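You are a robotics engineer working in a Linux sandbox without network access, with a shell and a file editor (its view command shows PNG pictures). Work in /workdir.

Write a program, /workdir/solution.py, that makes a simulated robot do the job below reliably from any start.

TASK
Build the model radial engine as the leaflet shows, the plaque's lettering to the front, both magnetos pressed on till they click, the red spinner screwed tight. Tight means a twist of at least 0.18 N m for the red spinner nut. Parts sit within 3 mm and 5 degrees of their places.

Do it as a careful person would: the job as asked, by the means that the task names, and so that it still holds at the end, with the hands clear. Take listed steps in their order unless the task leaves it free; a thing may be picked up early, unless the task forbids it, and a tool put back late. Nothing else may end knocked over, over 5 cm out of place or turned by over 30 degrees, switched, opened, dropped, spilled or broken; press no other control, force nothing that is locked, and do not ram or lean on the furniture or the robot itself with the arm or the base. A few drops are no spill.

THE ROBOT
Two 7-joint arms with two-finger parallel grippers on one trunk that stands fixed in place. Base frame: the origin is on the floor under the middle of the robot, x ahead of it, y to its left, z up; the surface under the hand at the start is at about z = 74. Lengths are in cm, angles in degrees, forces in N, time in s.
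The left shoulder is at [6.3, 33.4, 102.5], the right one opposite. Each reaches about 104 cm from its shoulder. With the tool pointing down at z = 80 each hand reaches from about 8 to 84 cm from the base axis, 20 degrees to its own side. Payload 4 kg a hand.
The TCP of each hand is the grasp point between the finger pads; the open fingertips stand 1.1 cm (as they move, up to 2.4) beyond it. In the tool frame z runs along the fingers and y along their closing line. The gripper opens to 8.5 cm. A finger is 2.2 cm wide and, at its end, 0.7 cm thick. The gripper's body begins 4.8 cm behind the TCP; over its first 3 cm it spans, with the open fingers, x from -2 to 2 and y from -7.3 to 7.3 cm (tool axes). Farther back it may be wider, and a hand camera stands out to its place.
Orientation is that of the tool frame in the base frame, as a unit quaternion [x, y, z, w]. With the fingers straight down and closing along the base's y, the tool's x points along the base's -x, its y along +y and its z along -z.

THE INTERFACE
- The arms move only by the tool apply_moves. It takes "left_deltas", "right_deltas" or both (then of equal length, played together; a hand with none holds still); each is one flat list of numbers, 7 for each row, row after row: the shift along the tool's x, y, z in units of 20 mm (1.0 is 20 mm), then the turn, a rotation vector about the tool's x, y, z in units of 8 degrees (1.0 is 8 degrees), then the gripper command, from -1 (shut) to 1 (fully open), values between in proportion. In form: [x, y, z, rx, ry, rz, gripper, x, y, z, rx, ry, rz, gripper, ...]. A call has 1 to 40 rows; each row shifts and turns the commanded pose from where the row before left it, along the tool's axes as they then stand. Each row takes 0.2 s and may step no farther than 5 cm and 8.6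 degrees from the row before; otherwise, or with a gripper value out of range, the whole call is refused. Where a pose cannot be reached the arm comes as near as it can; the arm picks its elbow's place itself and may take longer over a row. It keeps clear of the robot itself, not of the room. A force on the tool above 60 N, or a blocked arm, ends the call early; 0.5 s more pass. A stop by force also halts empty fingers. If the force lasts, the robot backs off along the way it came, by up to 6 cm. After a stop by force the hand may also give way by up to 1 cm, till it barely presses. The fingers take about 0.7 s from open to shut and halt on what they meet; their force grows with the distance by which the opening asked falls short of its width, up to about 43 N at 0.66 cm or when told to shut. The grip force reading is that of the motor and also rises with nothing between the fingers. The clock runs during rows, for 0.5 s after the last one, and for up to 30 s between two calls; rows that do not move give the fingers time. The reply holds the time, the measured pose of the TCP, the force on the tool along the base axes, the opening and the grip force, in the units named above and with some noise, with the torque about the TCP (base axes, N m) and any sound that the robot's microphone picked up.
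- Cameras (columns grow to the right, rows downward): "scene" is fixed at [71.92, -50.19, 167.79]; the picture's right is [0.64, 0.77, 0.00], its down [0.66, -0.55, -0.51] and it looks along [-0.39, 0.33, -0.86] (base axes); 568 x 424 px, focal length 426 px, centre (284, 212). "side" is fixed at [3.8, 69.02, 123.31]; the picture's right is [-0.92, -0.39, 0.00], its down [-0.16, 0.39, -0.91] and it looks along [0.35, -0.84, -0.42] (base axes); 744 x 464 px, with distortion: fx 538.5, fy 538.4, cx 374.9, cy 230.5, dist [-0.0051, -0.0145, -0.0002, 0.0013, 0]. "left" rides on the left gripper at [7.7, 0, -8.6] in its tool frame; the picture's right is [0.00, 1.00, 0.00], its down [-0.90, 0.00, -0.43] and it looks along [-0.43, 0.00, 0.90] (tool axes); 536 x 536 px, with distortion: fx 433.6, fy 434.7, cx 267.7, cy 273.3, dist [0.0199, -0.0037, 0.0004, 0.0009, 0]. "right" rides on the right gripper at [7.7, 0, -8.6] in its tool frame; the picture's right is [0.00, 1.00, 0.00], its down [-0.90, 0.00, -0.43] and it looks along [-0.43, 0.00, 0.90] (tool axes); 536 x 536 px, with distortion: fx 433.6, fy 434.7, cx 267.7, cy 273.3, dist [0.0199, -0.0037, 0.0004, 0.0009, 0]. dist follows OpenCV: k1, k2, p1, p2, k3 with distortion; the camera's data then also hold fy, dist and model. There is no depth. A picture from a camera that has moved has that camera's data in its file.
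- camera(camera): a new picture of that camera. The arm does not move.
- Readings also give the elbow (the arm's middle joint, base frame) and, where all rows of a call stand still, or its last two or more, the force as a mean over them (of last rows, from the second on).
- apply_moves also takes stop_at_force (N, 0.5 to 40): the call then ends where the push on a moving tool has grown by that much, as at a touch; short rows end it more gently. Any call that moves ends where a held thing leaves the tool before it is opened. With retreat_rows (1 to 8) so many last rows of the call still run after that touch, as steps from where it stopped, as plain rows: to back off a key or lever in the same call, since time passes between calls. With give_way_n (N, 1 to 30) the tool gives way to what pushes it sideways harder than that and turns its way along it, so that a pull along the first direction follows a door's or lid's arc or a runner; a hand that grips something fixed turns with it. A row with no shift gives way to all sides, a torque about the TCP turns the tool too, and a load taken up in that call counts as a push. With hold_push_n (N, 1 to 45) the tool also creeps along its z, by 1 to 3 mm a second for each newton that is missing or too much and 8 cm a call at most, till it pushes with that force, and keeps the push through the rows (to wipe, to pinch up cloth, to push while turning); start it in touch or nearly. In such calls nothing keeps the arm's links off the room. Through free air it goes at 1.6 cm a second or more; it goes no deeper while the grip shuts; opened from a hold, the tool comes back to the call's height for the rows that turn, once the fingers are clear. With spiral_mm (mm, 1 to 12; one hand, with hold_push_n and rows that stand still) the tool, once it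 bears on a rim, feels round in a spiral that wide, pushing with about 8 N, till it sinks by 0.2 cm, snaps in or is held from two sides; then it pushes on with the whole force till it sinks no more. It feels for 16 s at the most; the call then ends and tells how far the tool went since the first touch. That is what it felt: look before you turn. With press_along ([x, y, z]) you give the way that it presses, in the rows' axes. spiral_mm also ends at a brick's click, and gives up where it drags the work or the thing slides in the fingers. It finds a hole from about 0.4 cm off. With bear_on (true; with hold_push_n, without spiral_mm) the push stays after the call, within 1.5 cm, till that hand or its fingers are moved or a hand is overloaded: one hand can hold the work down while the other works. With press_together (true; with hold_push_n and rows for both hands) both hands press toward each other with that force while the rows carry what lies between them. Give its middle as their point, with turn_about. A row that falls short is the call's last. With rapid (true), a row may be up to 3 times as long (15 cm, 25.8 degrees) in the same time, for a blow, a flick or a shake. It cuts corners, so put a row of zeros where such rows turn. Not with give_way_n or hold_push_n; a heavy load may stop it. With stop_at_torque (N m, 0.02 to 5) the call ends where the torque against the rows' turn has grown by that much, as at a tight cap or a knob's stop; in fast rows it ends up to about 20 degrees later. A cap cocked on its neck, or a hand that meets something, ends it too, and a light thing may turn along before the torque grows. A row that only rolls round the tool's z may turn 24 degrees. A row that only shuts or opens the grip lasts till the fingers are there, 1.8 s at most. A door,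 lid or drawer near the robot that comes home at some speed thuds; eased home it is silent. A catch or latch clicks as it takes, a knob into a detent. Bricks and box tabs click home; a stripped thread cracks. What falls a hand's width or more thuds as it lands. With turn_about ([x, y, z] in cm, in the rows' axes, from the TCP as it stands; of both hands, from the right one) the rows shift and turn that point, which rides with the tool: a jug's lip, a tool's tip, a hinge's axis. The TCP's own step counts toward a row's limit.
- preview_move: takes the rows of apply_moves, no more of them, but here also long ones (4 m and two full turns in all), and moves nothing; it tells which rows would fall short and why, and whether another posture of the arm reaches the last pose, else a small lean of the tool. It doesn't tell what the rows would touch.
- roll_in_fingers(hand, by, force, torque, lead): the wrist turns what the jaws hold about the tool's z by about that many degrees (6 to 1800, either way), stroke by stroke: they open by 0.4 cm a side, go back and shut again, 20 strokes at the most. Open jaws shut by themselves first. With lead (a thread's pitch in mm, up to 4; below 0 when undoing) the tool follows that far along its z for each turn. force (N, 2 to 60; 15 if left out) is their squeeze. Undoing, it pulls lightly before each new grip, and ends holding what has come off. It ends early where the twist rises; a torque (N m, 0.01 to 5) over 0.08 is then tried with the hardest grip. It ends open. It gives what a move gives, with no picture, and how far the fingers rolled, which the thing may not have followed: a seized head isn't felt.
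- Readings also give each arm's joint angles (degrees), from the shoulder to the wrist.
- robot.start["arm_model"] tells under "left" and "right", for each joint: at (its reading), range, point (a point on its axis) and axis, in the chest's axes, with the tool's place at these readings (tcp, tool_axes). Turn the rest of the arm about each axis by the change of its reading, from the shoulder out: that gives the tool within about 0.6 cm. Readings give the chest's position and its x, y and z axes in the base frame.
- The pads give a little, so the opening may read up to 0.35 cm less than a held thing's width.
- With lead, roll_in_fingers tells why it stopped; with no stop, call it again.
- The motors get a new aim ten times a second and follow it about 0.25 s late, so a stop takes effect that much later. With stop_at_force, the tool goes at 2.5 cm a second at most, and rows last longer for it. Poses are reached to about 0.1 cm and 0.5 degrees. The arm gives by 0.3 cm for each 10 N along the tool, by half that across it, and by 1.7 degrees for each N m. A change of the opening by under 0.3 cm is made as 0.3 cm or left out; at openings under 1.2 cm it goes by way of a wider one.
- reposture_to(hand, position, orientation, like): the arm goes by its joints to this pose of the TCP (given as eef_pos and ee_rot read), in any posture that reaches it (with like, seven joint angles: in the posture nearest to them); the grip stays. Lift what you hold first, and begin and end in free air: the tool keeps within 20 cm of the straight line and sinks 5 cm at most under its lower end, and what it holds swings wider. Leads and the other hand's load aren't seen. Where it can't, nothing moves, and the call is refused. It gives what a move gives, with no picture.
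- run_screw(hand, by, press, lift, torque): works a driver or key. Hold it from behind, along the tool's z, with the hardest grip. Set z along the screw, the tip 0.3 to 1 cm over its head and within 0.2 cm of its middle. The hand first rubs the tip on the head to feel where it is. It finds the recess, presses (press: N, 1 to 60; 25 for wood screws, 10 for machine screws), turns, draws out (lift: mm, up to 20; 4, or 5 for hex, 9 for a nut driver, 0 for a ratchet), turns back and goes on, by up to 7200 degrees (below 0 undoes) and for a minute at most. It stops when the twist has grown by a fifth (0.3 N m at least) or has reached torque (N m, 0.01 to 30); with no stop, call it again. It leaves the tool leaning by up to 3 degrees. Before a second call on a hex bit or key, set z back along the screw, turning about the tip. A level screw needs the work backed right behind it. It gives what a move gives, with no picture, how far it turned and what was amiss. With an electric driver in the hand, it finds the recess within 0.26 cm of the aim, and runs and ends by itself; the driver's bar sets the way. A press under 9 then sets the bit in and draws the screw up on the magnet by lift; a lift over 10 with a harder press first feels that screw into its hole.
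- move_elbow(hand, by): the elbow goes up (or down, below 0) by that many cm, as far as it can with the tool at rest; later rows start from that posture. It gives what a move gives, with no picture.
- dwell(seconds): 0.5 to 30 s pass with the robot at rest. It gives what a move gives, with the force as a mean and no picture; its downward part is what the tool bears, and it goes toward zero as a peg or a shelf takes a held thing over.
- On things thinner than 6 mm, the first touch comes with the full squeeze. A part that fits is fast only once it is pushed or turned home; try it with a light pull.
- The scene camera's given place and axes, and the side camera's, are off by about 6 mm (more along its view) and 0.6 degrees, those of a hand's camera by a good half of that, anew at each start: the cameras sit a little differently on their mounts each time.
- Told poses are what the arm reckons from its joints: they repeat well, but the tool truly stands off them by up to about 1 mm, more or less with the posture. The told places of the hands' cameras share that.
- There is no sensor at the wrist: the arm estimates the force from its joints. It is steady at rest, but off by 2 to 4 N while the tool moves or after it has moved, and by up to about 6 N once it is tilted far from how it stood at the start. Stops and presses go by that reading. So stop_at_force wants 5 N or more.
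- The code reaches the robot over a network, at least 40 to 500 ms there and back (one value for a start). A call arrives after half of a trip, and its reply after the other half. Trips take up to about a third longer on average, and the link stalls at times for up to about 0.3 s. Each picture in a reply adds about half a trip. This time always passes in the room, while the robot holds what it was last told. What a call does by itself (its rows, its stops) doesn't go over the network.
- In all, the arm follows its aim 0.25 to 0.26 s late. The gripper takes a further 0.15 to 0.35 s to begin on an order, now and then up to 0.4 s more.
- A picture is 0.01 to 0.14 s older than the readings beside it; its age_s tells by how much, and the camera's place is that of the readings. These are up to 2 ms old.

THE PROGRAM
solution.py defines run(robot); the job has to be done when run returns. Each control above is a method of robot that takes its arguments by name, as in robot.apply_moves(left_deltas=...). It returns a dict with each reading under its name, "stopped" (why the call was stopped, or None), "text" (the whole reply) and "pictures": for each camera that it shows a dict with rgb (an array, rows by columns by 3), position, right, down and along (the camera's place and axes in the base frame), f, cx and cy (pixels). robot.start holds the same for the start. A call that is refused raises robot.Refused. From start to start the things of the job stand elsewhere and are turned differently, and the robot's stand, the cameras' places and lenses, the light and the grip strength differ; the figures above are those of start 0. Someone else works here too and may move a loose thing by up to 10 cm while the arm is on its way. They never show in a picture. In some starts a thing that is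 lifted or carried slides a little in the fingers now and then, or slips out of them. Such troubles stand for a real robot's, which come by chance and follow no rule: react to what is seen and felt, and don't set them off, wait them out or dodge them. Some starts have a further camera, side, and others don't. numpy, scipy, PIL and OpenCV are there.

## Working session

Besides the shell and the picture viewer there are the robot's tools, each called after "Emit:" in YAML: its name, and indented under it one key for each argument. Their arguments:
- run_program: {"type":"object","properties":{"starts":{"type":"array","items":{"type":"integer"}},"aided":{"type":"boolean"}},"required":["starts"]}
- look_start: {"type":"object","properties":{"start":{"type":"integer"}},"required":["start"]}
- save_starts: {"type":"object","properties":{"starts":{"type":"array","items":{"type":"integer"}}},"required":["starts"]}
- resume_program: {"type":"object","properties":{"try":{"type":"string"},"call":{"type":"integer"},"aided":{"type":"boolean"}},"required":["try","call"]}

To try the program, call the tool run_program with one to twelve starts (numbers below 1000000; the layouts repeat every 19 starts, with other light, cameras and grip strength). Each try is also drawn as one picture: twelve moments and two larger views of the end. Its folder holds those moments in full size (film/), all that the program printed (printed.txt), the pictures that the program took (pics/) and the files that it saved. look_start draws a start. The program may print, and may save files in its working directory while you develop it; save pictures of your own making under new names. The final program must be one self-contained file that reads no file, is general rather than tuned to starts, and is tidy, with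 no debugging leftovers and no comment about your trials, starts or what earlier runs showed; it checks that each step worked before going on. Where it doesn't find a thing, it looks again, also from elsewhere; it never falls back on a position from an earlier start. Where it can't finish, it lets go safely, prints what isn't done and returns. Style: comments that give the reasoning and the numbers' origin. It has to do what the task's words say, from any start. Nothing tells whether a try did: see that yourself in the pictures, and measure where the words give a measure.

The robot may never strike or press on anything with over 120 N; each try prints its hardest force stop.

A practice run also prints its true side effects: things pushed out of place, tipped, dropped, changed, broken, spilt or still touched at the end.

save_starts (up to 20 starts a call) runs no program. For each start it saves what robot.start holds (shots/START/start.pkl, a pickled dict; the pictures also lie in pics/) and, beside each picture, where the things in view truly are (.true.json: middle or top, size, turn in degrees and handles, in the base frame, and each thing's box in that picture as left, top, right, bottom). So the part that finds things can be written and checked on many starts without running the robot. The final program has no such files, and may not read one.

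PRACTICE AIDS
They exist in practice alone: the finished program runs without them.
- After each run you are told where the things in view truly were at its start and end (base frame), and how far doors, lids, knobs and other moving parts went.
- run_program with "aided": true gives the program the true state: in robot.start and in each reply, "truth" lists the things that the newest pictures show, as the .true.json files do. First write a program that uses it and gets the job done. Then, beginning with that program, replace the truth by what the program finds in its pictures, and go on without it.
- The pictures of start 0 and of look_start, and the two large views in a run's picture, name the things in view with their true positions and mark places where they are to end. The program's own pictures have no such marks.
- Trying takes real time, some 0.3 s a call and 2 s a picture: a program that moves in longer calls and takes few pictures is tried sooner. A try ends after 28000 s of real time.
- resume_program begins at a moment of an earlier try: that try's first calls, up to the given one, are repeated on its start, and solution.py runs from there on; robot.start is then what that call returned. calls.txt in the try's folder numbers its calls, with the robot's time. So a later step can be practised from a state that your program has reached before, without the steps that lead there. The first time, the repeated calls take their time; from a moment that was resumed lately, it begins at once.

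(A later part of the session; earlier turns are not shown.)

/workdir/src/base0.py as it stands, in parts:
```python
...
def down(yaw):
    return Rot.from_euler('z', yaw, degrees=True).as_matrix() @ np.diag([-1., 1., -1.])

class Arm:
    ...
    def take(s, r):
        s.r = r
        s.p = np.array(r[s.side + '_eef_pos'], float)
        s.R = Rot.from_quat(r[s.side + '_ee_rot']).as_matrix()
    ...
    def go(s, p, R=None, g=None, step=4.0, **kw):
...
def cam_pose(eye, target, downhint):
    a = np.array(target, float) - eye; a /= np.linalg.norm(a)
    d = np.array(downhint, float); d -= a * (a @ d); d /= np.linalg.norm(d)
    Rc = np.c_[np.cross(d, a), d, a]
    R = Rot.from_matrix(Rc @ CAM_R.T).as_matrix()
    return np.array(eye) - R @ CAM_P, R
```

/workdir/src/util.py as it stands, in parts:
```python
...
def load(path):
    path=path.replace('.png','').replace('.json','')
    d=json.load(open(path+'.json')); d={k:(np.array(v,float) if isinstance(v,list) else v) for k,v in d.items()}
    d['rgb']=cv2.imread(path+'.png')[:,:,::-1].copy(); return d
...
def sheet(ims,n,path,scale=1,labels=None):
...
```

View /workdir/v/a.png

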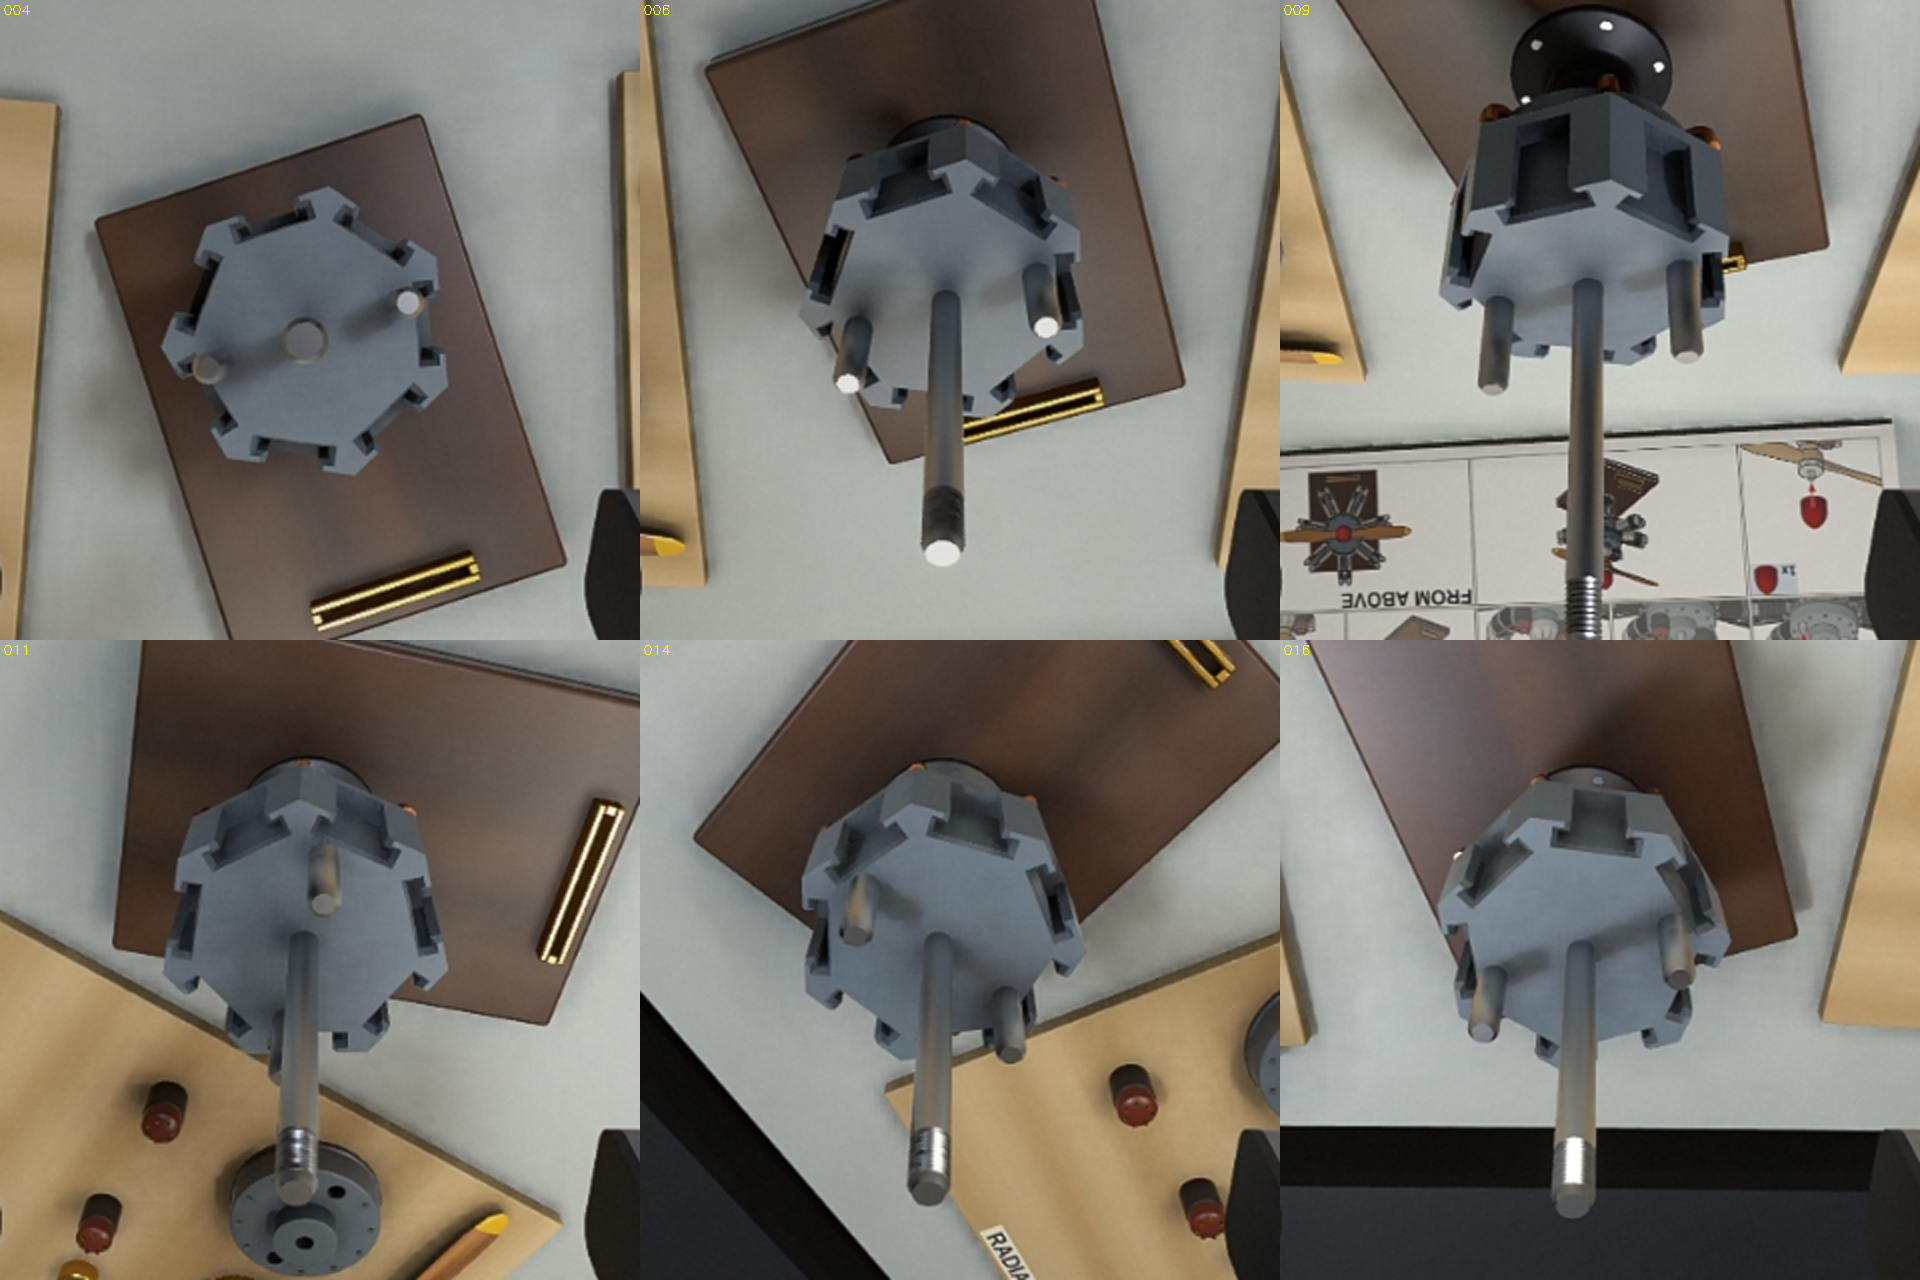

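View /workdir/v/b.png

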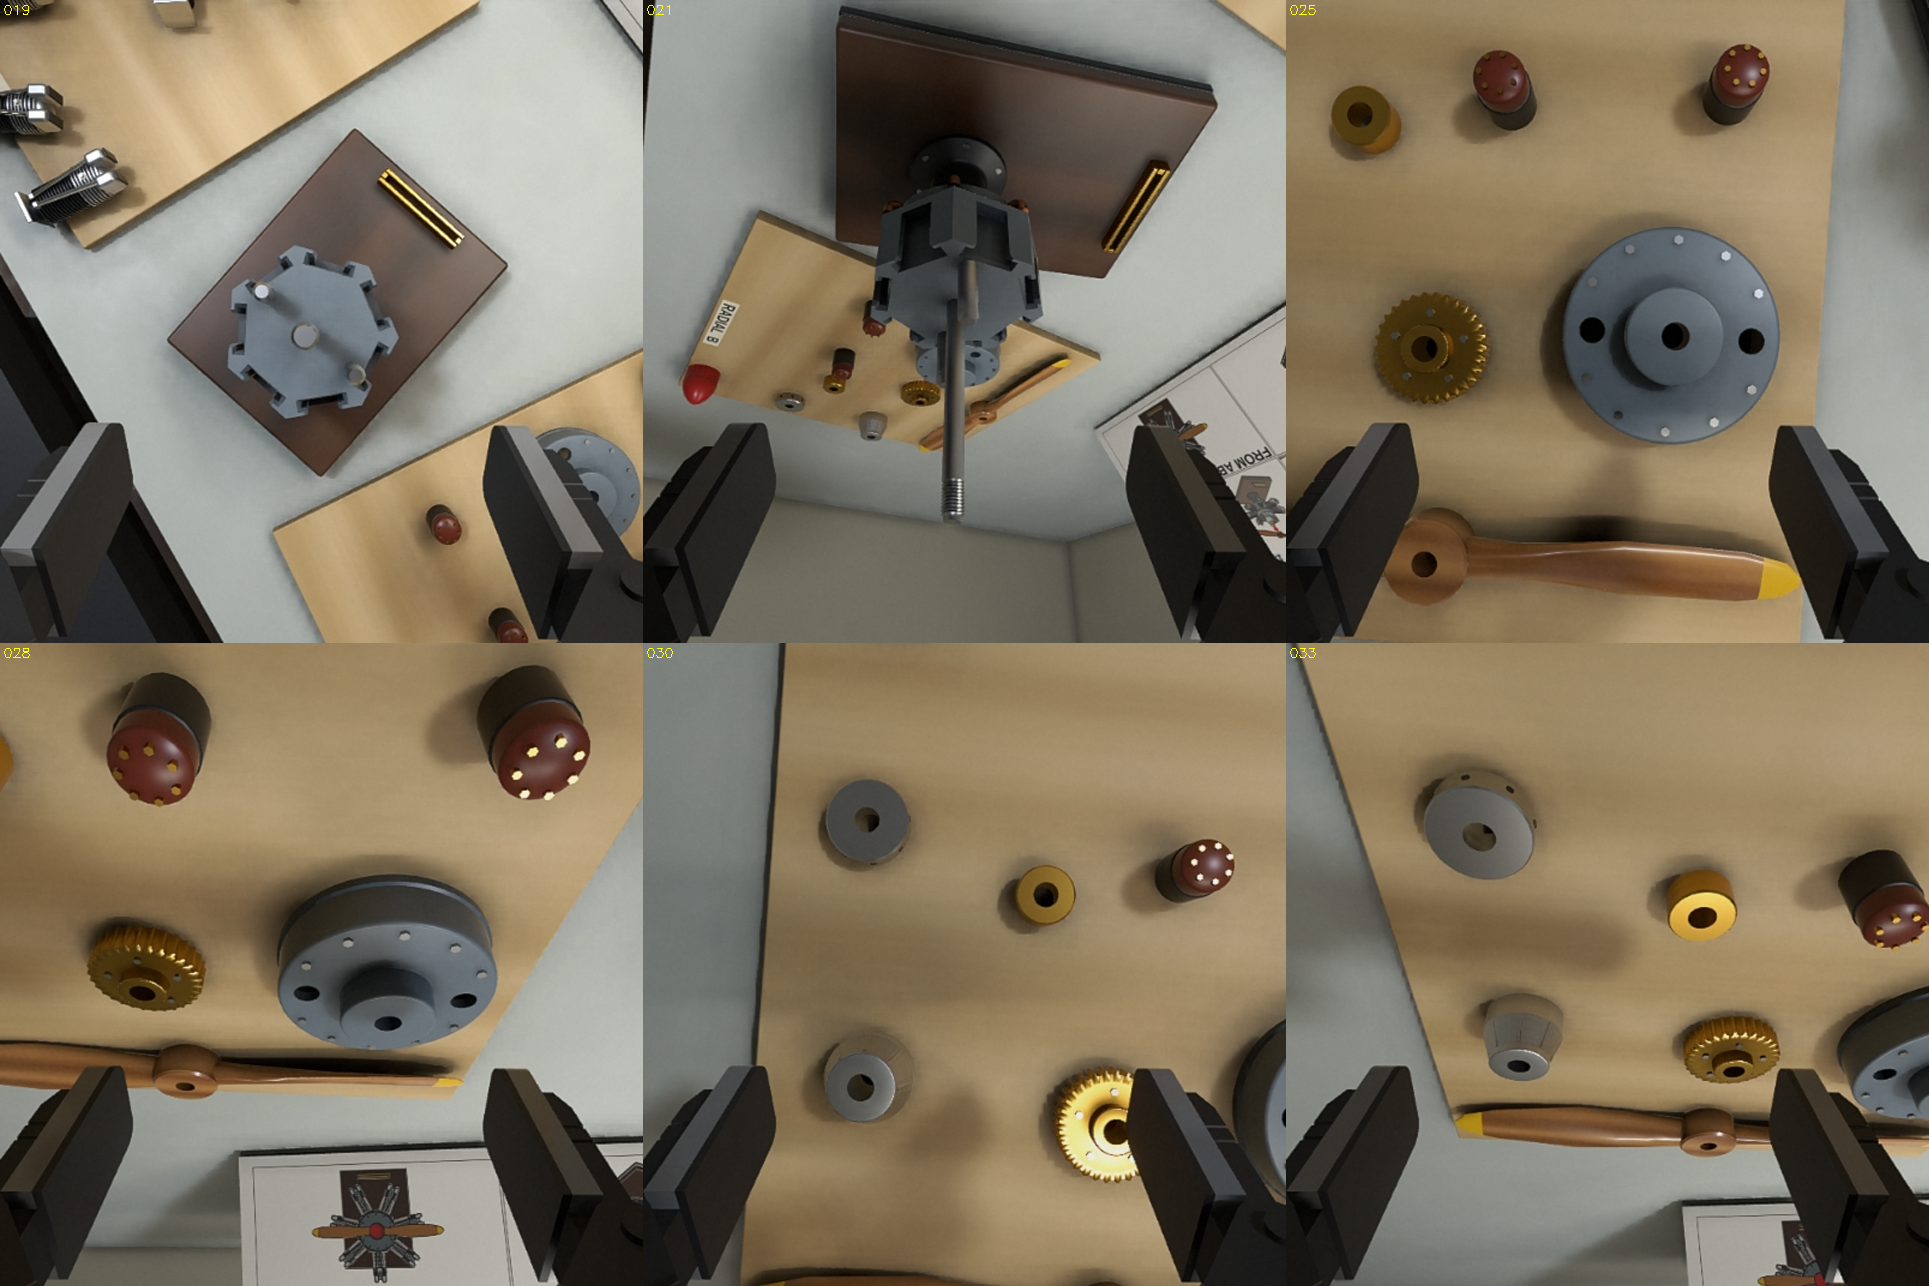

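View /workdir/v/c.png

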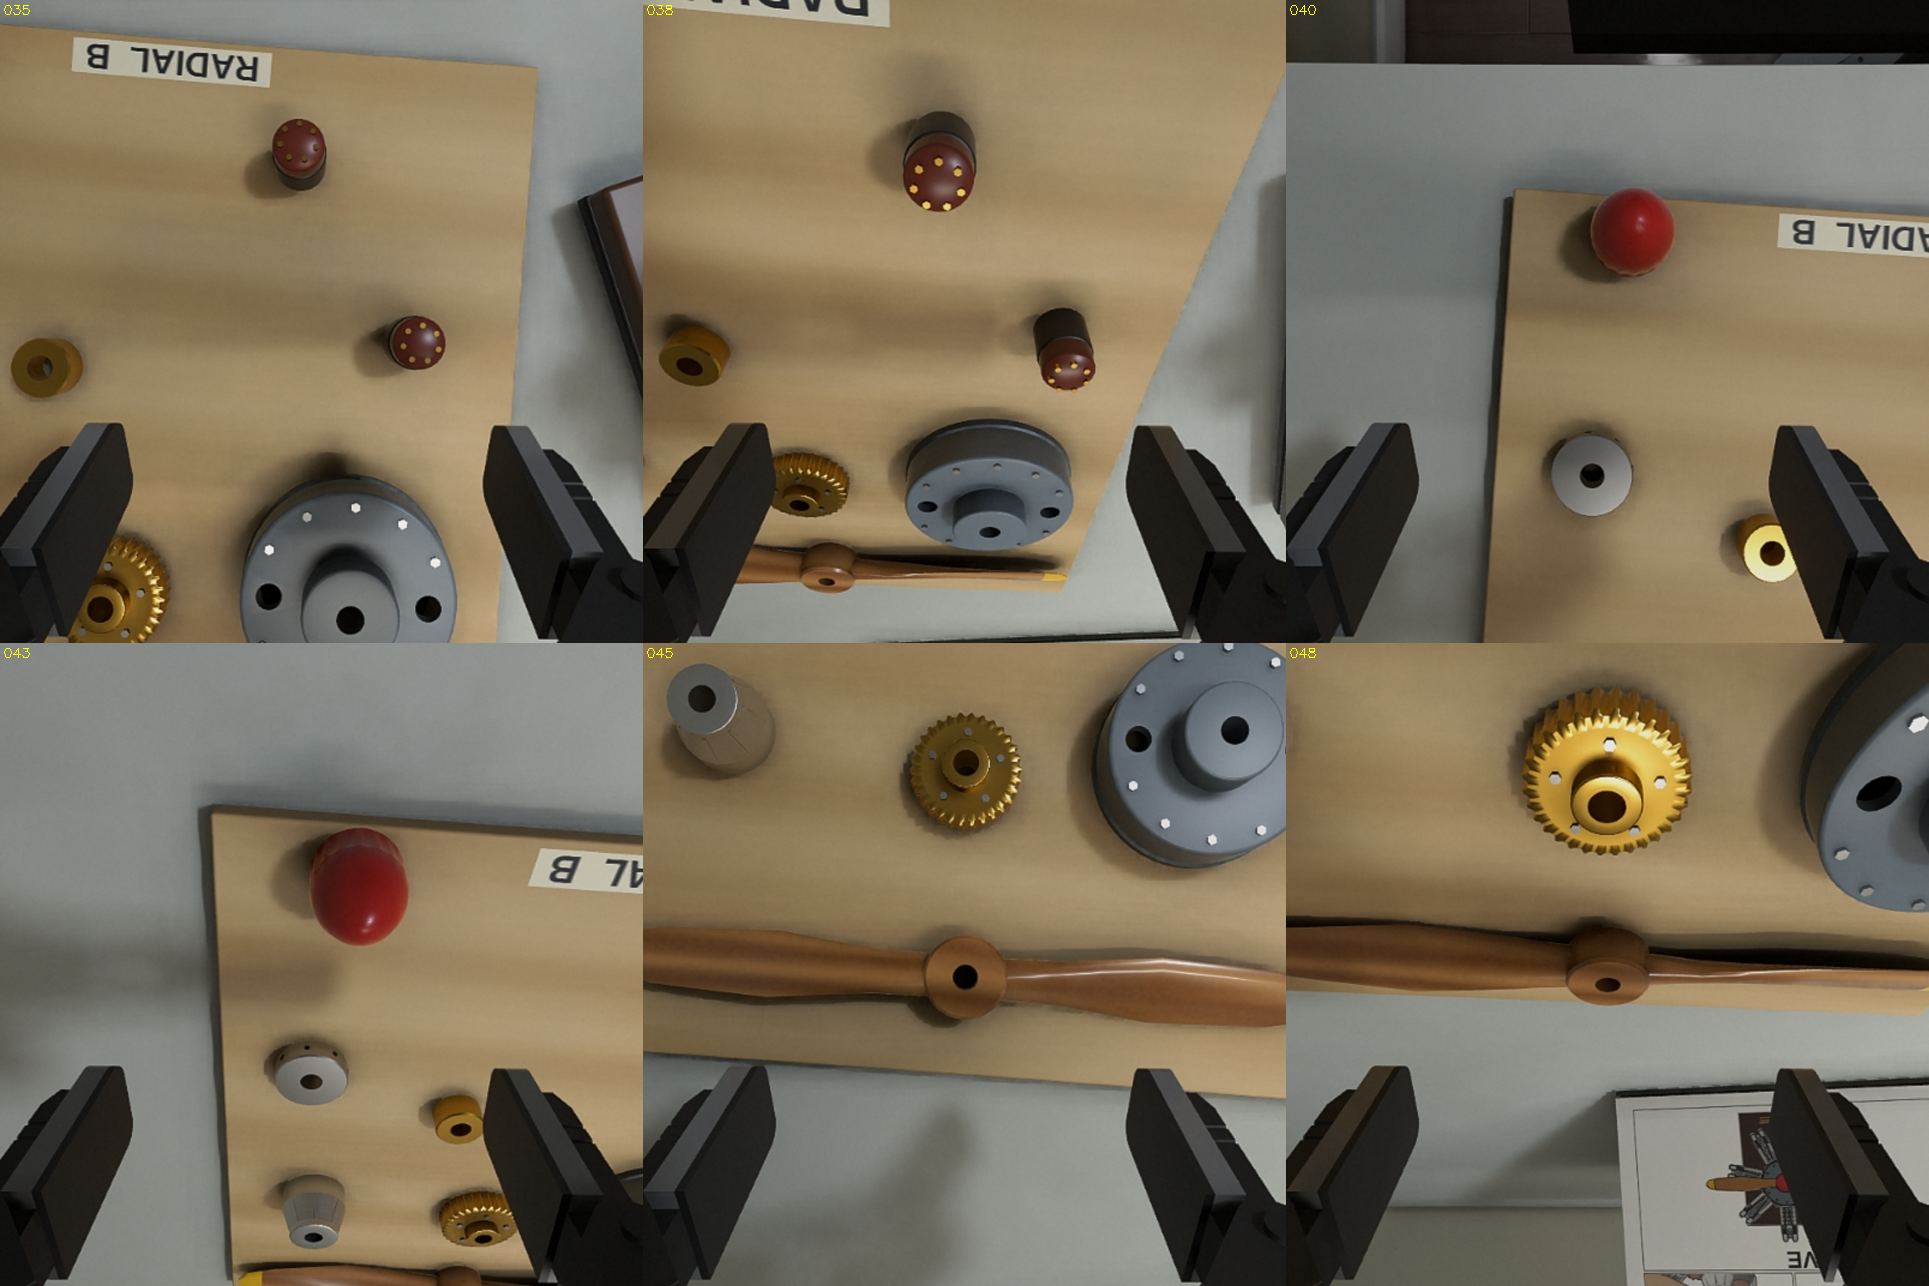

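View /workdir/v/d.png

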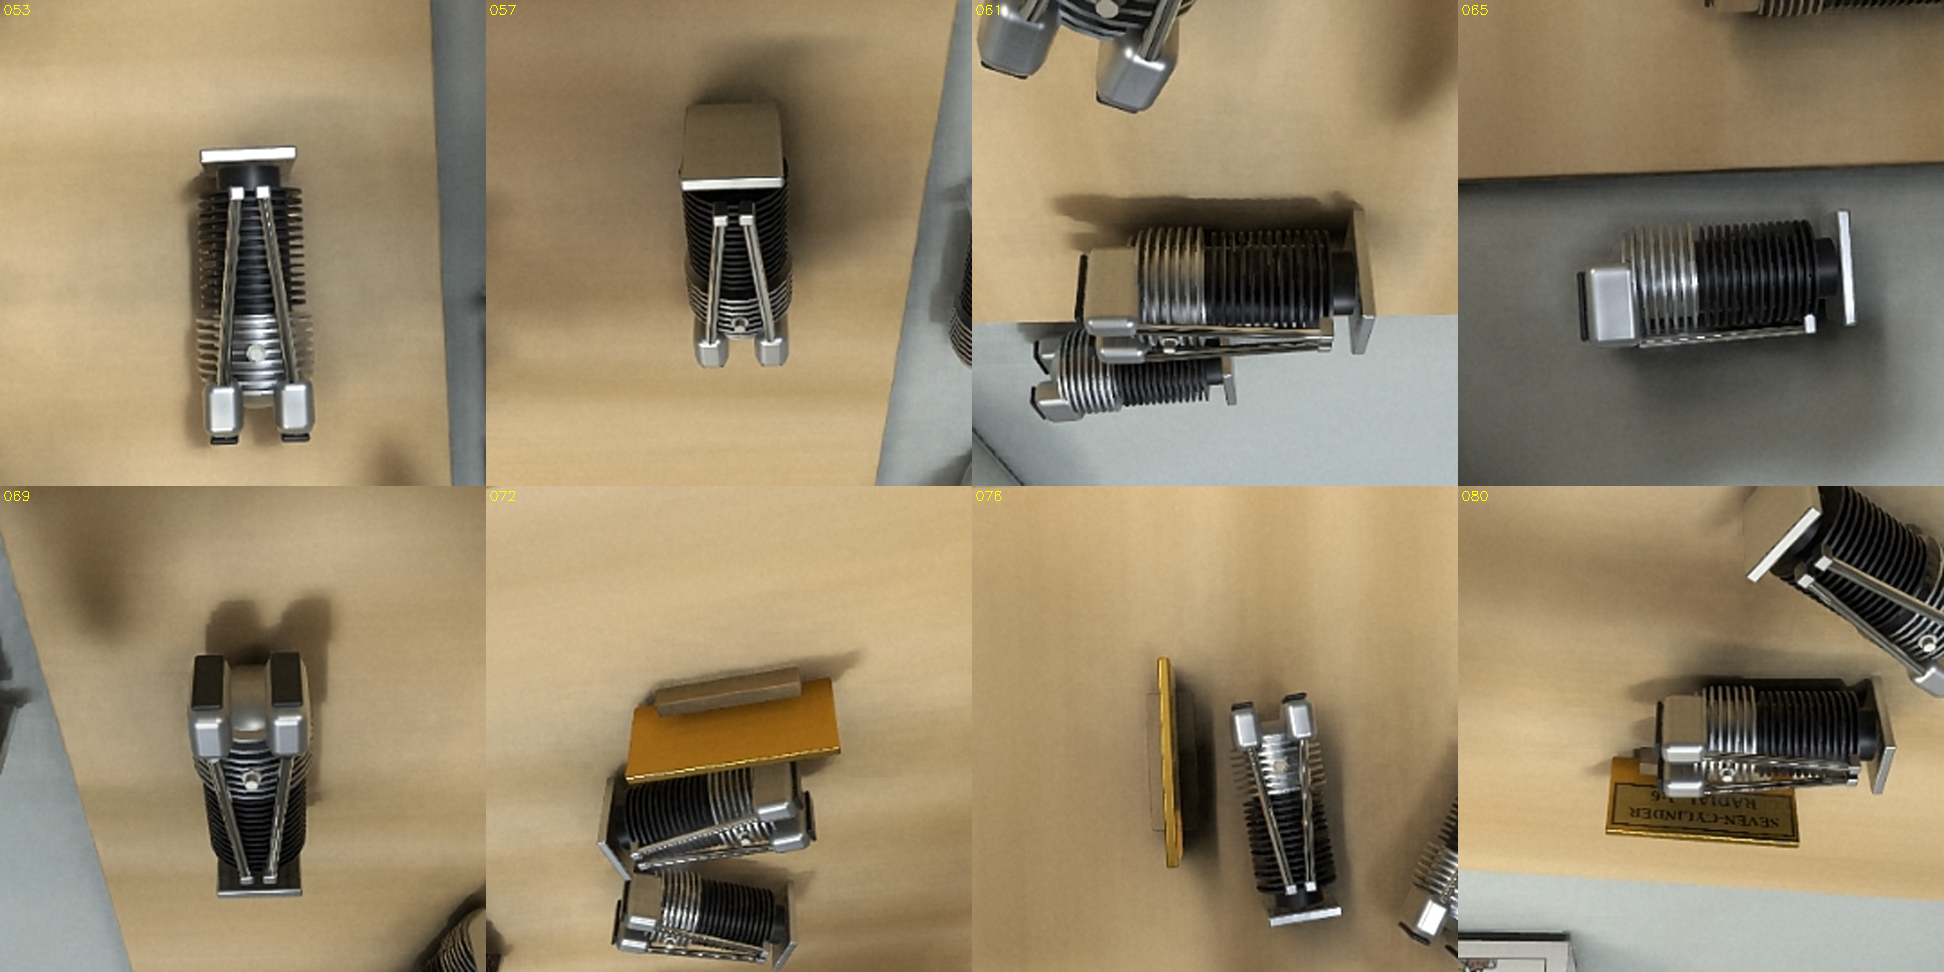

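```bash
cd /workdir
cat src/base0.py > solution.py; cat >> solution.py <<'EOF'
def run(robot):
    L = Arm(robot, 'left'); Rr = Arm(robot, 'right')
    L.go([42, 8, 112], down(0))
    print('still'); 
    for i in range(3):
        r=robot.apply_moves(left_deltas=[0,0,0,0,0,0,1]); L.take(r); print(L.p, r['left_ee_rot'], r['time_s'])
    for d in (0.02,0.02,0.02,0.05,0.05,-0.02,-0.02,-0.05,0.1,-0.1,1,-1):
        p=L.p.copy(); r=robot.apply_moves(left_deltas=[0,d/2,0,0,0,0,1]); L.take(r); print(d,(L.p-p).round(2), r['left_ee_rot'],r['left_wrist_force'])
    for tg in ([45,12,112],[42,8,112]):
      for i in range(4):
        L.go(tg, down(0)); print((L.p-tg).round(2), L.r['left_ee_rot'])
    for st in (4,1,.3):
        L.go([42,8,108],down(0),step=st); print(st,L.p,L.r['left_wrist_force']); L.take(robot.dwell(seconds=1)); print(L.p)
        L.go([42,8,112],down(0),step=st); print(st,L.p,L.r['left_wrist_force']); L.take(robot.dwell(seconds=1)); print(L.p)
    L.go([42,8,102],down(0))
    p,R=cam_pose((42,-24,114),(42,8,110),(0,0,1))
    Rr.go([44,-31,115],down(-90)); Rr.go([44,-31,115],down(-180)); Rr.go([44,-31,115],down(-270))
    Rr.go(p+[0,-10,0],R); Rr.go(p,R); print(p,Rr.p, Rr.r['right_joint angles'])
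    for yaw,g in ((0,1),(-45,1),(-90,1),(-90,.5),(-90,0),(-90,-.4),(-90,-1),(-180,-1),(-270,-.4)):
        L.go([42,8,102],down(yaw)); L.go(L.p,L.R,g); L.go(L.p,L.R,g); print(L.p,L.r['left_ee_rot'],L.r['left_finger_gap'],L.r['left_grasp_force'])
        robot.camera(camera='right'); robot.camera(camera='left')
EOF
```

```text
(no output)
```

Emit:
run_program:
  starts: [0]
  aided: true

```text
start 0: the program ran to its end; ended at 116 s after 87 calls; force stops 0; side effects: none; picture: runs/005_start0/film.png
truly, at the start (base frame, cm): engine stand middle [37.4, -11.4, 83.9], turned 109.0 degrees; engine cylinder middle [29.0, 15.3, 76.3], turned -19.0 degrees; engine cylinder middle [25.9, 8.6, 76.2], turned -30.0 degrees; engine cylinder middle [26.8, 2.5, 76.2], turned -4.0 degrees; engine cylinder middle [38.0, 21.7, 76.3], turned 2.0 degrees; engine cylinder middle [44.3, 10.3, 76.3], turned -81.0 degrees; engine cylinder middle [40.8, 28.8, 75.3], turned 4.0 degrees; engine cylinder middle [38.8, 11.5, 76.3], turned 64.0 degrees; brass plaque middle [47.5, 9.0, 76.2], turned -88.0 degrees; cam gear middle [45.0, -36.8, 75.6], turned 178.0 degrees; front cover middle [44.5, -28.8, 76.3], turned -94.0 degrees; nose case middle [43.4, -45.0, 76.0], turned -94.0 degrees; thrust collar middle [37.2, -39.1, 75.4], turned -121.0 degrees; wooden propeller middle [52.0, -36.8, 75.6], turned -94.0 degrees; hub plate middle [34.7, -45.1, 75.3], turned -174.0 degrees; magneto middle [36.2, -26.6, 76.0], turned 73.0 degrees
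truly, at the end (base frame, cm): engine stand middle [37.4, -11.4, 83.9], turned 109.0 degrees; engine cylinder middle [29.0, 15.3, 76.3], turned -19.0 degrees; engine cylinder middle [25.9, 8.6, 76.2], turned -30.0 degrees; engine cylinder middle [26.8, 2.5, 76.2], turned -4.0 degrees; engine cylinder middle [38.0, 21.7, 76.3], turned 2.0 degrees; engine cylinder middle [44.3, 10.3, 76.3], turned -81.0 degrees; engine cylinder middle [40.8, 28.8, 75.3], turned 4.0 degrees; engine cylinder middle [38.8, 11.5, 76.3], turned 64.0 degrees; brass plaque middle [47.5, 9.0, 76.2], turned -88.0 degrees; cam gear middle [45.0, -36.8, 75.6], turned 178.0 degrees; front cover middle [44.5, -28.8, 76.3], turned -94.0 degrees; nose case middle [43.4, -45.0, 76.0], turned -94.0 degrees; thrust collar middle [37.2, -39.1, 75.4], turned -121.0 degrees; wooden propeller middle [52.0, -36.8, 75.6], turned -94.0 degrees; hub plate middle [34.7, -45.1, 75.3], turned -174.0 degrees; magneto middle [36.2, -26.6, 76.0], turned 73.0 degrees
still
[ 42.01   7.98 111.97] [0.0, 1.0, 0.0, 0.001] 2.9
[ 42.01   7.98 111.98] [0.0, 1.0, -0.001, 0.001] 4.0
[ 42.01   7.98 111.98] [0.0, 1.0, -0.001, 0.001] 5.3
0.02 [0. 0. 0.] [0.0, 1.0, -0.001, 0.001] [0.2, 0.4, 0.2]
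0.02 [0. 0. 0.] [0.0, 1.0, -0.001, 0.001] [0.0, 0.4, 0.3]
0.02 [0. 0. 0.] [0.0, 1.0, -0.001, 0.001] [0.2, 0.4, 0.4]
0.05 [-0.01  0.13  0.02] [0.0, 1.0, -0.001, 0.001] [0.2, 0.1, -0.2]
0.05 [0. 0. 0.] [0.0, 1.0, 0.0, 0.001] [0.3, 0.0, -0.1]
-0.02 [ 0.   -0.01  0.  ] [0.0, 1.0, -0.001, 0.001] [0.1, -0.1, -0.2]
-0.02 [0.   0.01 0.  ] [0.0, 1.0, -0.001, 0.001] [0.2, 0.0, -0.1]
-0.05 [0. 0. 0.] [0.0, 1.0, -0.001, 0.001] [0.1, -0.2, -0.1]
0.1 [ 0.   -0.01  0.  ] [0.0, 1.0, -0.001, 0.001] [0.0, -0.1, -0.1]
-0.1 [0. 0. 0.] [0.0, 1.0, -0.001, 0.001] [0.4, -0.3, 0.0]
1 [-0.05  0.94 -0.07] [0.0, 1.0, -0.001, 0.001] [0.4, 0.4, -0.2]
-1 [ 0.03 -0.98  0.06] [0.0, 1.0, 0.0, 0.001] [0.3, 0.7, -0.7]
[ 0.03  0.01 -0.03] [0.0, 1.0, -0.001, -0.001]
[0.02 0.01 0.  ] [0.0, 1.0, 0.0, 0.001]
[-0.02 -0.07  0.  ] [0.0, 1.0, 0.003, -0.003]
[-0.04  0.    0.02] [0.0, 1.0, 0.0, 0.001]
[-0.04  0.03 -0.04] [0.0, 1.0, 0.0, 0.002]
[ 0.04 -0.01 -0.01] [0.0, 1.0, 0.0, 0.001]
[0.04 0.   0.  ] [0.0, 1.0, -0.001, 0.001]
[-0.04  0.05  0.07] [0.0, 1.0, -0.001, -0.003]
4 [ 41.95   7.95 107.97] [-0.2, 0.2, -0.4]
[ 41.96   7.96 107.98]
4 [ 42.06   8.04 112.02] [1.0, -0.6, 0.9]
[ 42.07   8.05 112.01]
1 [ 42.03   8.02 107.96] [-0.2, 0.6, -0.1]
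[ 42.02   8.   107.98]
1 [ 41.94   7.94 112.04] [-0.6, 0.4, -0.2]
[ 41.93   7.95 112.  ]
0.3 [ 41.94   7.91 107.98] [0.0, -0.5, 0.9]
[ 41.94   7.92 108.01]
0.3 [ 42.11   8.11 111.87] [-0.3, -0.7, -0.4]
[ 42.11   8.11 111.84]
[ 42.         -12.60428705 115.84057775] [ 41.98 -12.55 115.82] [-32.4, 11.6, -28.2, 100.8, -52.5, 80.8, -70.8]
[ 42.07   7.99 101.91] [0.0, 1.0, -0.003, -0.001] 8.51 0.1
[ 41.94   8.03 102.  ] [0.381, 0.925, 0.002, -0.001] 8.51 0.0
[ 42.02   7.98 101.99] [0.708, 0.706, -0.001, -0.001] 8.51 0.1
[ 42.02   7.98 102.  ] [0.708, 0.706, -0.001, -0.001] 6.43 0.0
[ 41.97   8.03 102.  ] [0.706, 0.708, 0.002, 0.002] 4.24 0.0
[ 42.05   7.97 102.04] [0.708, 0.706, 0.002, -0.001] 2.53 0.0
[ 41.98   7.99 101.96] [0.708, 0.706, -0.002, 0.0] 0.0 30.8
[ 41.84   7.99 101.98] [0.717, 0.697, -0.002, 0.0] 0.0 31.5
[ 41.81   7.94 101.91] [0.719, 0.695, -0.002, 0.003] 2.59 0.0
```

```bash
cd /workdir; cat runs/005_start0/printed.txt | head -40; python3 -c "
import sys; sys.path.insert(0,'src')
from util import *
f=sorted(glob.glob('runs/005_start0/pics/*right.png'))[1:]
ims=[load(x)['rgb'] for x in f]; l=[x[-13:-10] for x in f]
sheet([i[::-1,::-1][60:450,70:460] for i in ims],3,'v/a.png',1,l)"
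```

```text
still
[ 42.01   7.98 111.97] [0.0, 1.0, 0.0, 0.001] 2.9
[ 42.01   7.98 111.98] [0.0, 1.0, -0.001, 0.001] 4.0
[ 42.01   7.98 111.98] [0.0, 1.0, -0.001, 0.001] 5.3
0.02 [0. 0. 0.] [0.0, 1.0, -0.001, 0.001] [0.2, 0.4, 0.2]
0.02 [0. 0. 0.] [0.0, 1.0, -0.001, 0.001] [0.0, 0.4, 0.3]
0.02 [0. 0. 0.] [0.0, 1.0, -0.001, 0.001] [0.2, 0.4, 0.4]
0.05 [-0.01  0.13  0.02] [0.0, 1.0, -0.001, 0.001] [0.2, 0.1, -0.2]
0.05 [0. 0. 0.] [0.0, 1.0, 0.0, 0.001] [0.3, 0.0, -0.1]
-0.02 [ 0.   -0.01  0.  ] [0.0, 1.0, -0.001, 0.001] [0.1, -0.1, -0.2]
-0.02 [0.   0.01 0.  ] [0.0, 1.0, -0.001, 0.001] [0.2, 0.0, -0.1]
-0.05 [0. 0. 0.] [0.0, 1.0, -0.001, 0.001] [0.1, -0.2, -0.1]
0.1 [ 0.   -0.01  0.  ] [0.0, 1.0, -0.001, 0.001] [0.0, -0.1, -0.1]
-0.1 [0. 0. 0.] [0.0, 1.0, -0.001, 0.001] [0.4, -0.3, 0.0]
1 [-0.05  0.94 -0.07] [0.0, 1.0, -0.001, 0.001] [0.4, 0.4, -0.2]
-1 [ 0.03 -0.98  0.06] [0.0, 1.0, 0.0, 0.001] [0.3, 0.7, -0.7]
[ 0.03  0.01 -0.03] [0.0, 1.0, -0.001, -0.001]
[0.02 0.01 0.  ] [0.0, 1.0, 0.0, 0.001]
[-0.02 -0.07  0.  ] [0.0, 1.0, 0.003, -0.003]
[-0.04  0.    0.02] [0.0, 1.0, 0.0, 0.001]
[-0.04  0.03 -0.04] [0.0, 1.0, 0.0, 0.002]
[ 0.04 -0.01 -0.01] [0.0, 1.0, 0.0, 0.001]
[0.04 0.   0.  ] [0.0, 1.0, -0.001, 0.001]
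[-0.04  0.05  0.07] [0.0, 1.0, -0.001, -0.003]
4 [ 41.95   7.95 107.97] [-0.2, 0.2, -0.4]
[ 41.96   7.96 107.98]
4 [ 42.06   8.04 112.02] [1.0, -0.6, 0.9]
[ 42.07   8.05 112.01]
1 [ 42.03   8.02 107.96] [-0.2, 0.6, -0.1]
[ 42.02   8.   107.98]
1 [ 41.94   7.94 112.04] [-0.6, 0.4, -0.2]
[ 41.93   7.95 112.  ]
0.3 [ 41.94   7.91 107.98] [0.0, -0.5, 0.9]
[ 41.94   7.92 108.01]
0.3 [ 42.11   8.11 111.87] [-0.3, -0.7, -0.4]
[ 42.11   8.11 111.84]
[ 42.         -12.60428705 115.84057775] [ 41.98 -12.55 115.82] [-32.4, 11.6, -28.2, 100.8, -52.5, 80.8, -70.8]
[ 42.07   7.99 101.91] [0.0, 1.0, -0.003, -0.001] 8.51 0.1
[ 41.94   8.03 102.  ] [0.381, 0.925, 0.002, -0.001] 8.51 0.0
[ 42.02   7.98 101.99] [0.708, 0.706, -0.001, -0.001] 8.51 0.1
```

View /workdir/v/a.png

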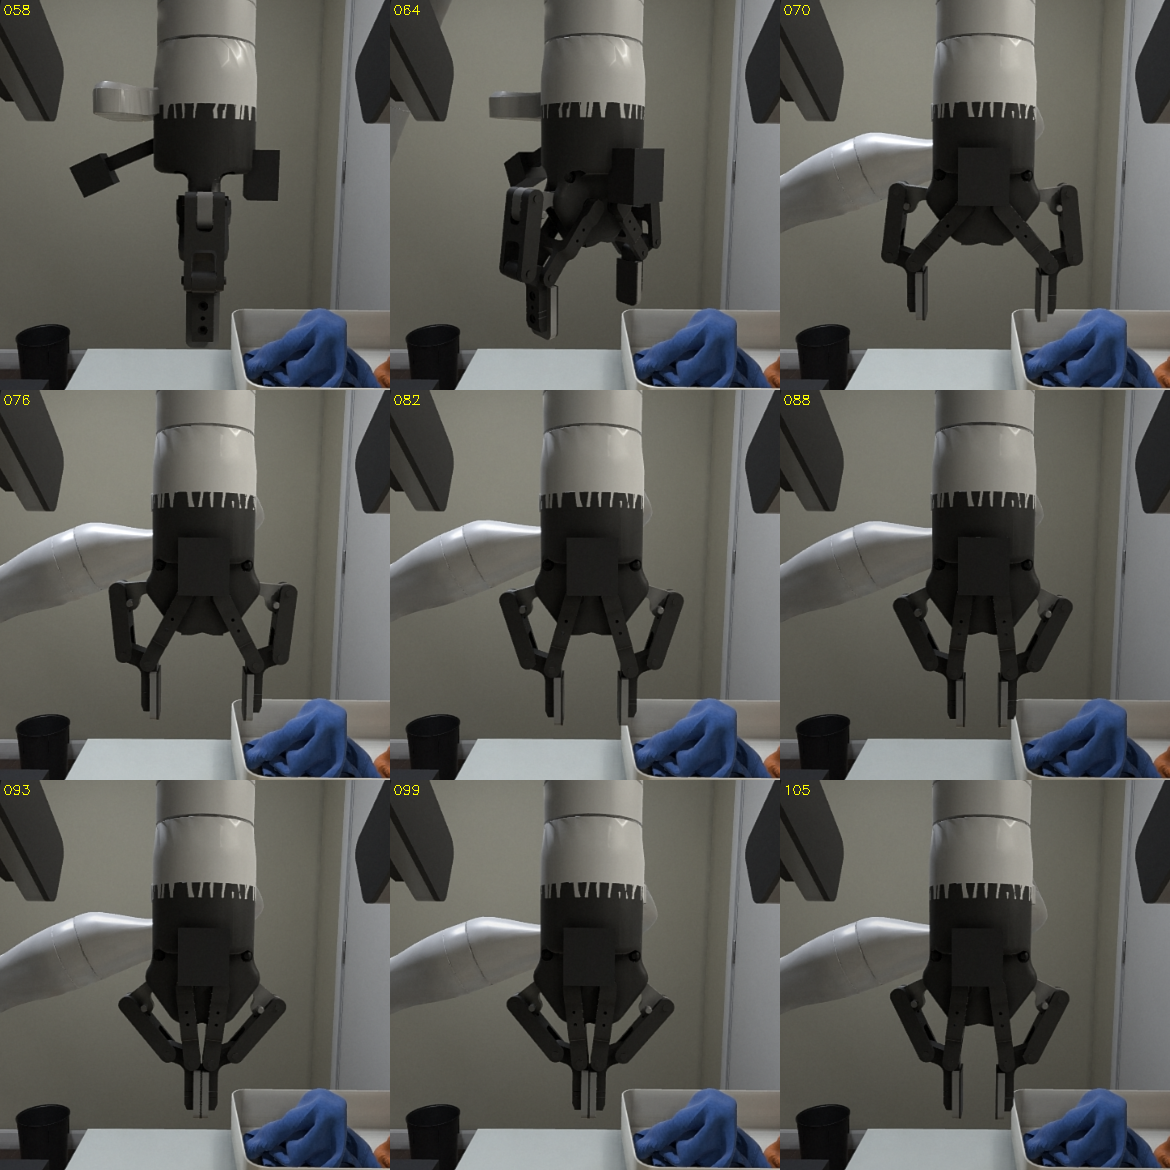

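```bash
cd /workdir
cat > src/base1.py <<'EOF'
import numpy as np, cv2, pickle, time, json
from scipy.spatial.transform import Rotation as Rot
UP=np.array([0,0,1.])
def rot(v): return Rot.from_rotvec(np.radians(v)).as_matrix()
def wrap(a): return (a+180)%360-180
def flat(a): return np.array([np.cos(np.radians(a)),np.sin(np.radians(a)),0])
def bearing(v): return np.degrees(np.arctan2(v[1],v[0]))
def pose(R=np.eye(3),p=(0,0,0)):
    T=np.eye(4); T[:3,:3]=R; T[:3,3]=p; return T
def attitude(yaw,lean=(0,0,0)): return rot(lean)@rot([0,0,yaw])@np.diag([-1.,1,-1])
def split(R):
    ax=np.cross(-UP,R[:,2]); n=np.linalg.norm(ax)
    lean=ax/max(n,1e-9)*np.degrees(np.arctan2(n,-R[2,2]))
    return bearing(-(rot(-lean)@R)[:,0]),lean
CAM=np.array([7.7,0,-8.6])
def viewpoint(tg,dist,yaw,slant):
    R=attitude(yaw,np.cross(flat(yaw),UP)*(slant-25.5))
    return pose(R,np.array(tg)-R@(CAM+dist*np.array([-.431,0,.902])))
class Hand:
    def __init__(s,robot,side):
        s.robot,s.side=robot,side; s.sign=1 if side=='left' else -1
        s.shoulder=np.array([6.,33*s.sign,102.5]); s.g=1.; s.take(robot.start)
    def take(s,r):
        s.r=r; s.T=pose(Rot.from_quat(r[s.side+'_ee_rot']).as_matrix(),r[s.side+'_eef_pos']); s.q=r[s.side+'_joint angles']
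        s.gap=r[s.side+'_finger_gap']; s.F=np.array(r[s.side+'_wrist_force']); return r
    def az(s,T): return bearing(T[:3,3]-31*T[:3,2]-s.shoulder)
    def rows(s,Ts,step=4.5):
        A=s.T; y0,l0=split(A[:3,:3]); w0=s.sign*-s.q[6]; w0+=wrap(y0-s.az(A)-180-w0)
        out=[]
        for B in Ts:
            y1,l1=split(B[:3,:3]); turn=wrap(y1-y0); w1=w0+turn-(s.az(B)-s.az(A))
            lo,hi=(-205,155) if abs(turn)>15 else (-220,170)
            if s.sign*w1<lo: turn+=360*s.sign; w1+=360*s.sign
            elif s.sign*w1>hi: turn-=360*s.sign; w1-=360*s.sign
            n=int(max(1,np.ceil(np.linalg.norm(B[:3,3]-A[:3,3])/step),np.ceil((abs(turn)+np.linalg.norm(l1-l0))/8.4)))
            P=A
            for i in range(1,n+1):
                f=i/n; Q=pose(attitude(y0+f*turn,l0+f*(l1-l0)),A[:3,3]+f*(B[:3,3]-A[:3,3]))
                D=np.linalg.inv(P)@Q; out.append([*(D[:3,3]/2),*(Rot.from_matrix(D[:3,:3]).as_rotvec(degrees=True)/8),s.g]); P=Q
            A,y0,l0,w0=B,y1,l1,w1
        return out
    def play(s,rows,**kw):
        for i in range(0,len(rows),40):
            r=s.take(s.robot.apply_moves(**{s.side+'_deltas':[float(x) for row in rows[i:i+40] for x in row]},**kw))
            if r['stopped']: print('STOP',r['stopped']); break
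        return r
    def go(s,*Ts,step=4.5,still=0,**kw): return s.play(s.rows(Ts,step)+[[0]*6+[s.g]]*still,**kw)
    def by(s,d,**kw): return s.go(pose(p=d)@s.T,**kw)
    def grip(s,w): s.g=w/4.25-1; return s.play([[0]*6+[s.g]])
    def look(s,*Ts):
        if Ts:
            s.go(*Ts,still=1); e=np.linalg.norm(s.T[:3,3]-Ts[-1][:3,3]); a=np.degrees(Rot.from_matrix(s.T[:3,:3].T@Ts[-1][:3,:3]).magnitude())
            if e>.4 or a>2: print('short',s.side,round(e,1),round(a),Ts[-1][:3,3].round(0),s.q)
        return s.robot.camera(camera=s.side)
def at(T,z): T=T.copy(); T[2,3]=max(z,T[2,3]); return T
EOF
cat src/base1.py > solution.py; cat >> solution.py <<'EOF'
def run(robot):
    L=Hand(robot,'left'); R=Hand(robot,'right'); log=[]
    truth=robot.start['truth']
    def look(H,tag,*Ts):
        r=H.look(*Ts); log.append(dict(tag=tag,side=H.side,T=H.T.tolist(),gap=H.gap,q=H.q,truth=r['truth']))
    def park(H): H.go(at(H.T,104),pose(attitude(0),[36,36*H.sign,106]))
    st=[t for t in truth if t['name']=='engine stand'][0]
    shaft=np.array(st['centre'])-2.4*flat(st['yaw']-90)
    park(R)
    for H in (L,R):
        for x,y,sl in ((34,12,5),(60,12,22),(60,38,22),(34,38,5)):
            look(H,'survey',viewpoint((x,y*H.sign,75),43/np.cos(np.radians(sl)),0,sl))
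        az=bearing(shaft-H.shoulder)
        for k,(dy,sl,d) in enumerate(((20,25,24),(110,15,24),(200,0,23),(290,20,24))):
            V=viewpoint(shaft+[0,0,1],d,az+H.sign*dy,sl); look(H,'stand',V)
        H.go(at(H.T,100))
        for i,t in enumerate(truth):
            if t is st or (H is L)!=(t['name'] in ('engine cylinder','brass plaque')): continue
            if t['name']=='engine cylinder' and t['tilt']<2 and t['centre'][2]>76 and i%3: continue
            c=np.array(t['centre']); near=np.linalg.norm((c-shaft)[:2])<20
            yaw=t['yaw']+180 if t['name']=='engine cylinder' else bearing(c-H.shoulder)+H.sign*40
            A=viewpoint(c,25 if near else 21,yaw,0); B=viewpoint(c,24 if near else 18,yaw,25.5)
            look(H,i,at(H.T,99),at(A,99),A); look(H,i,B)
        park(H)
    json.dump(log,open('log.json','w'))
EOF
```

```text
(no output)
```

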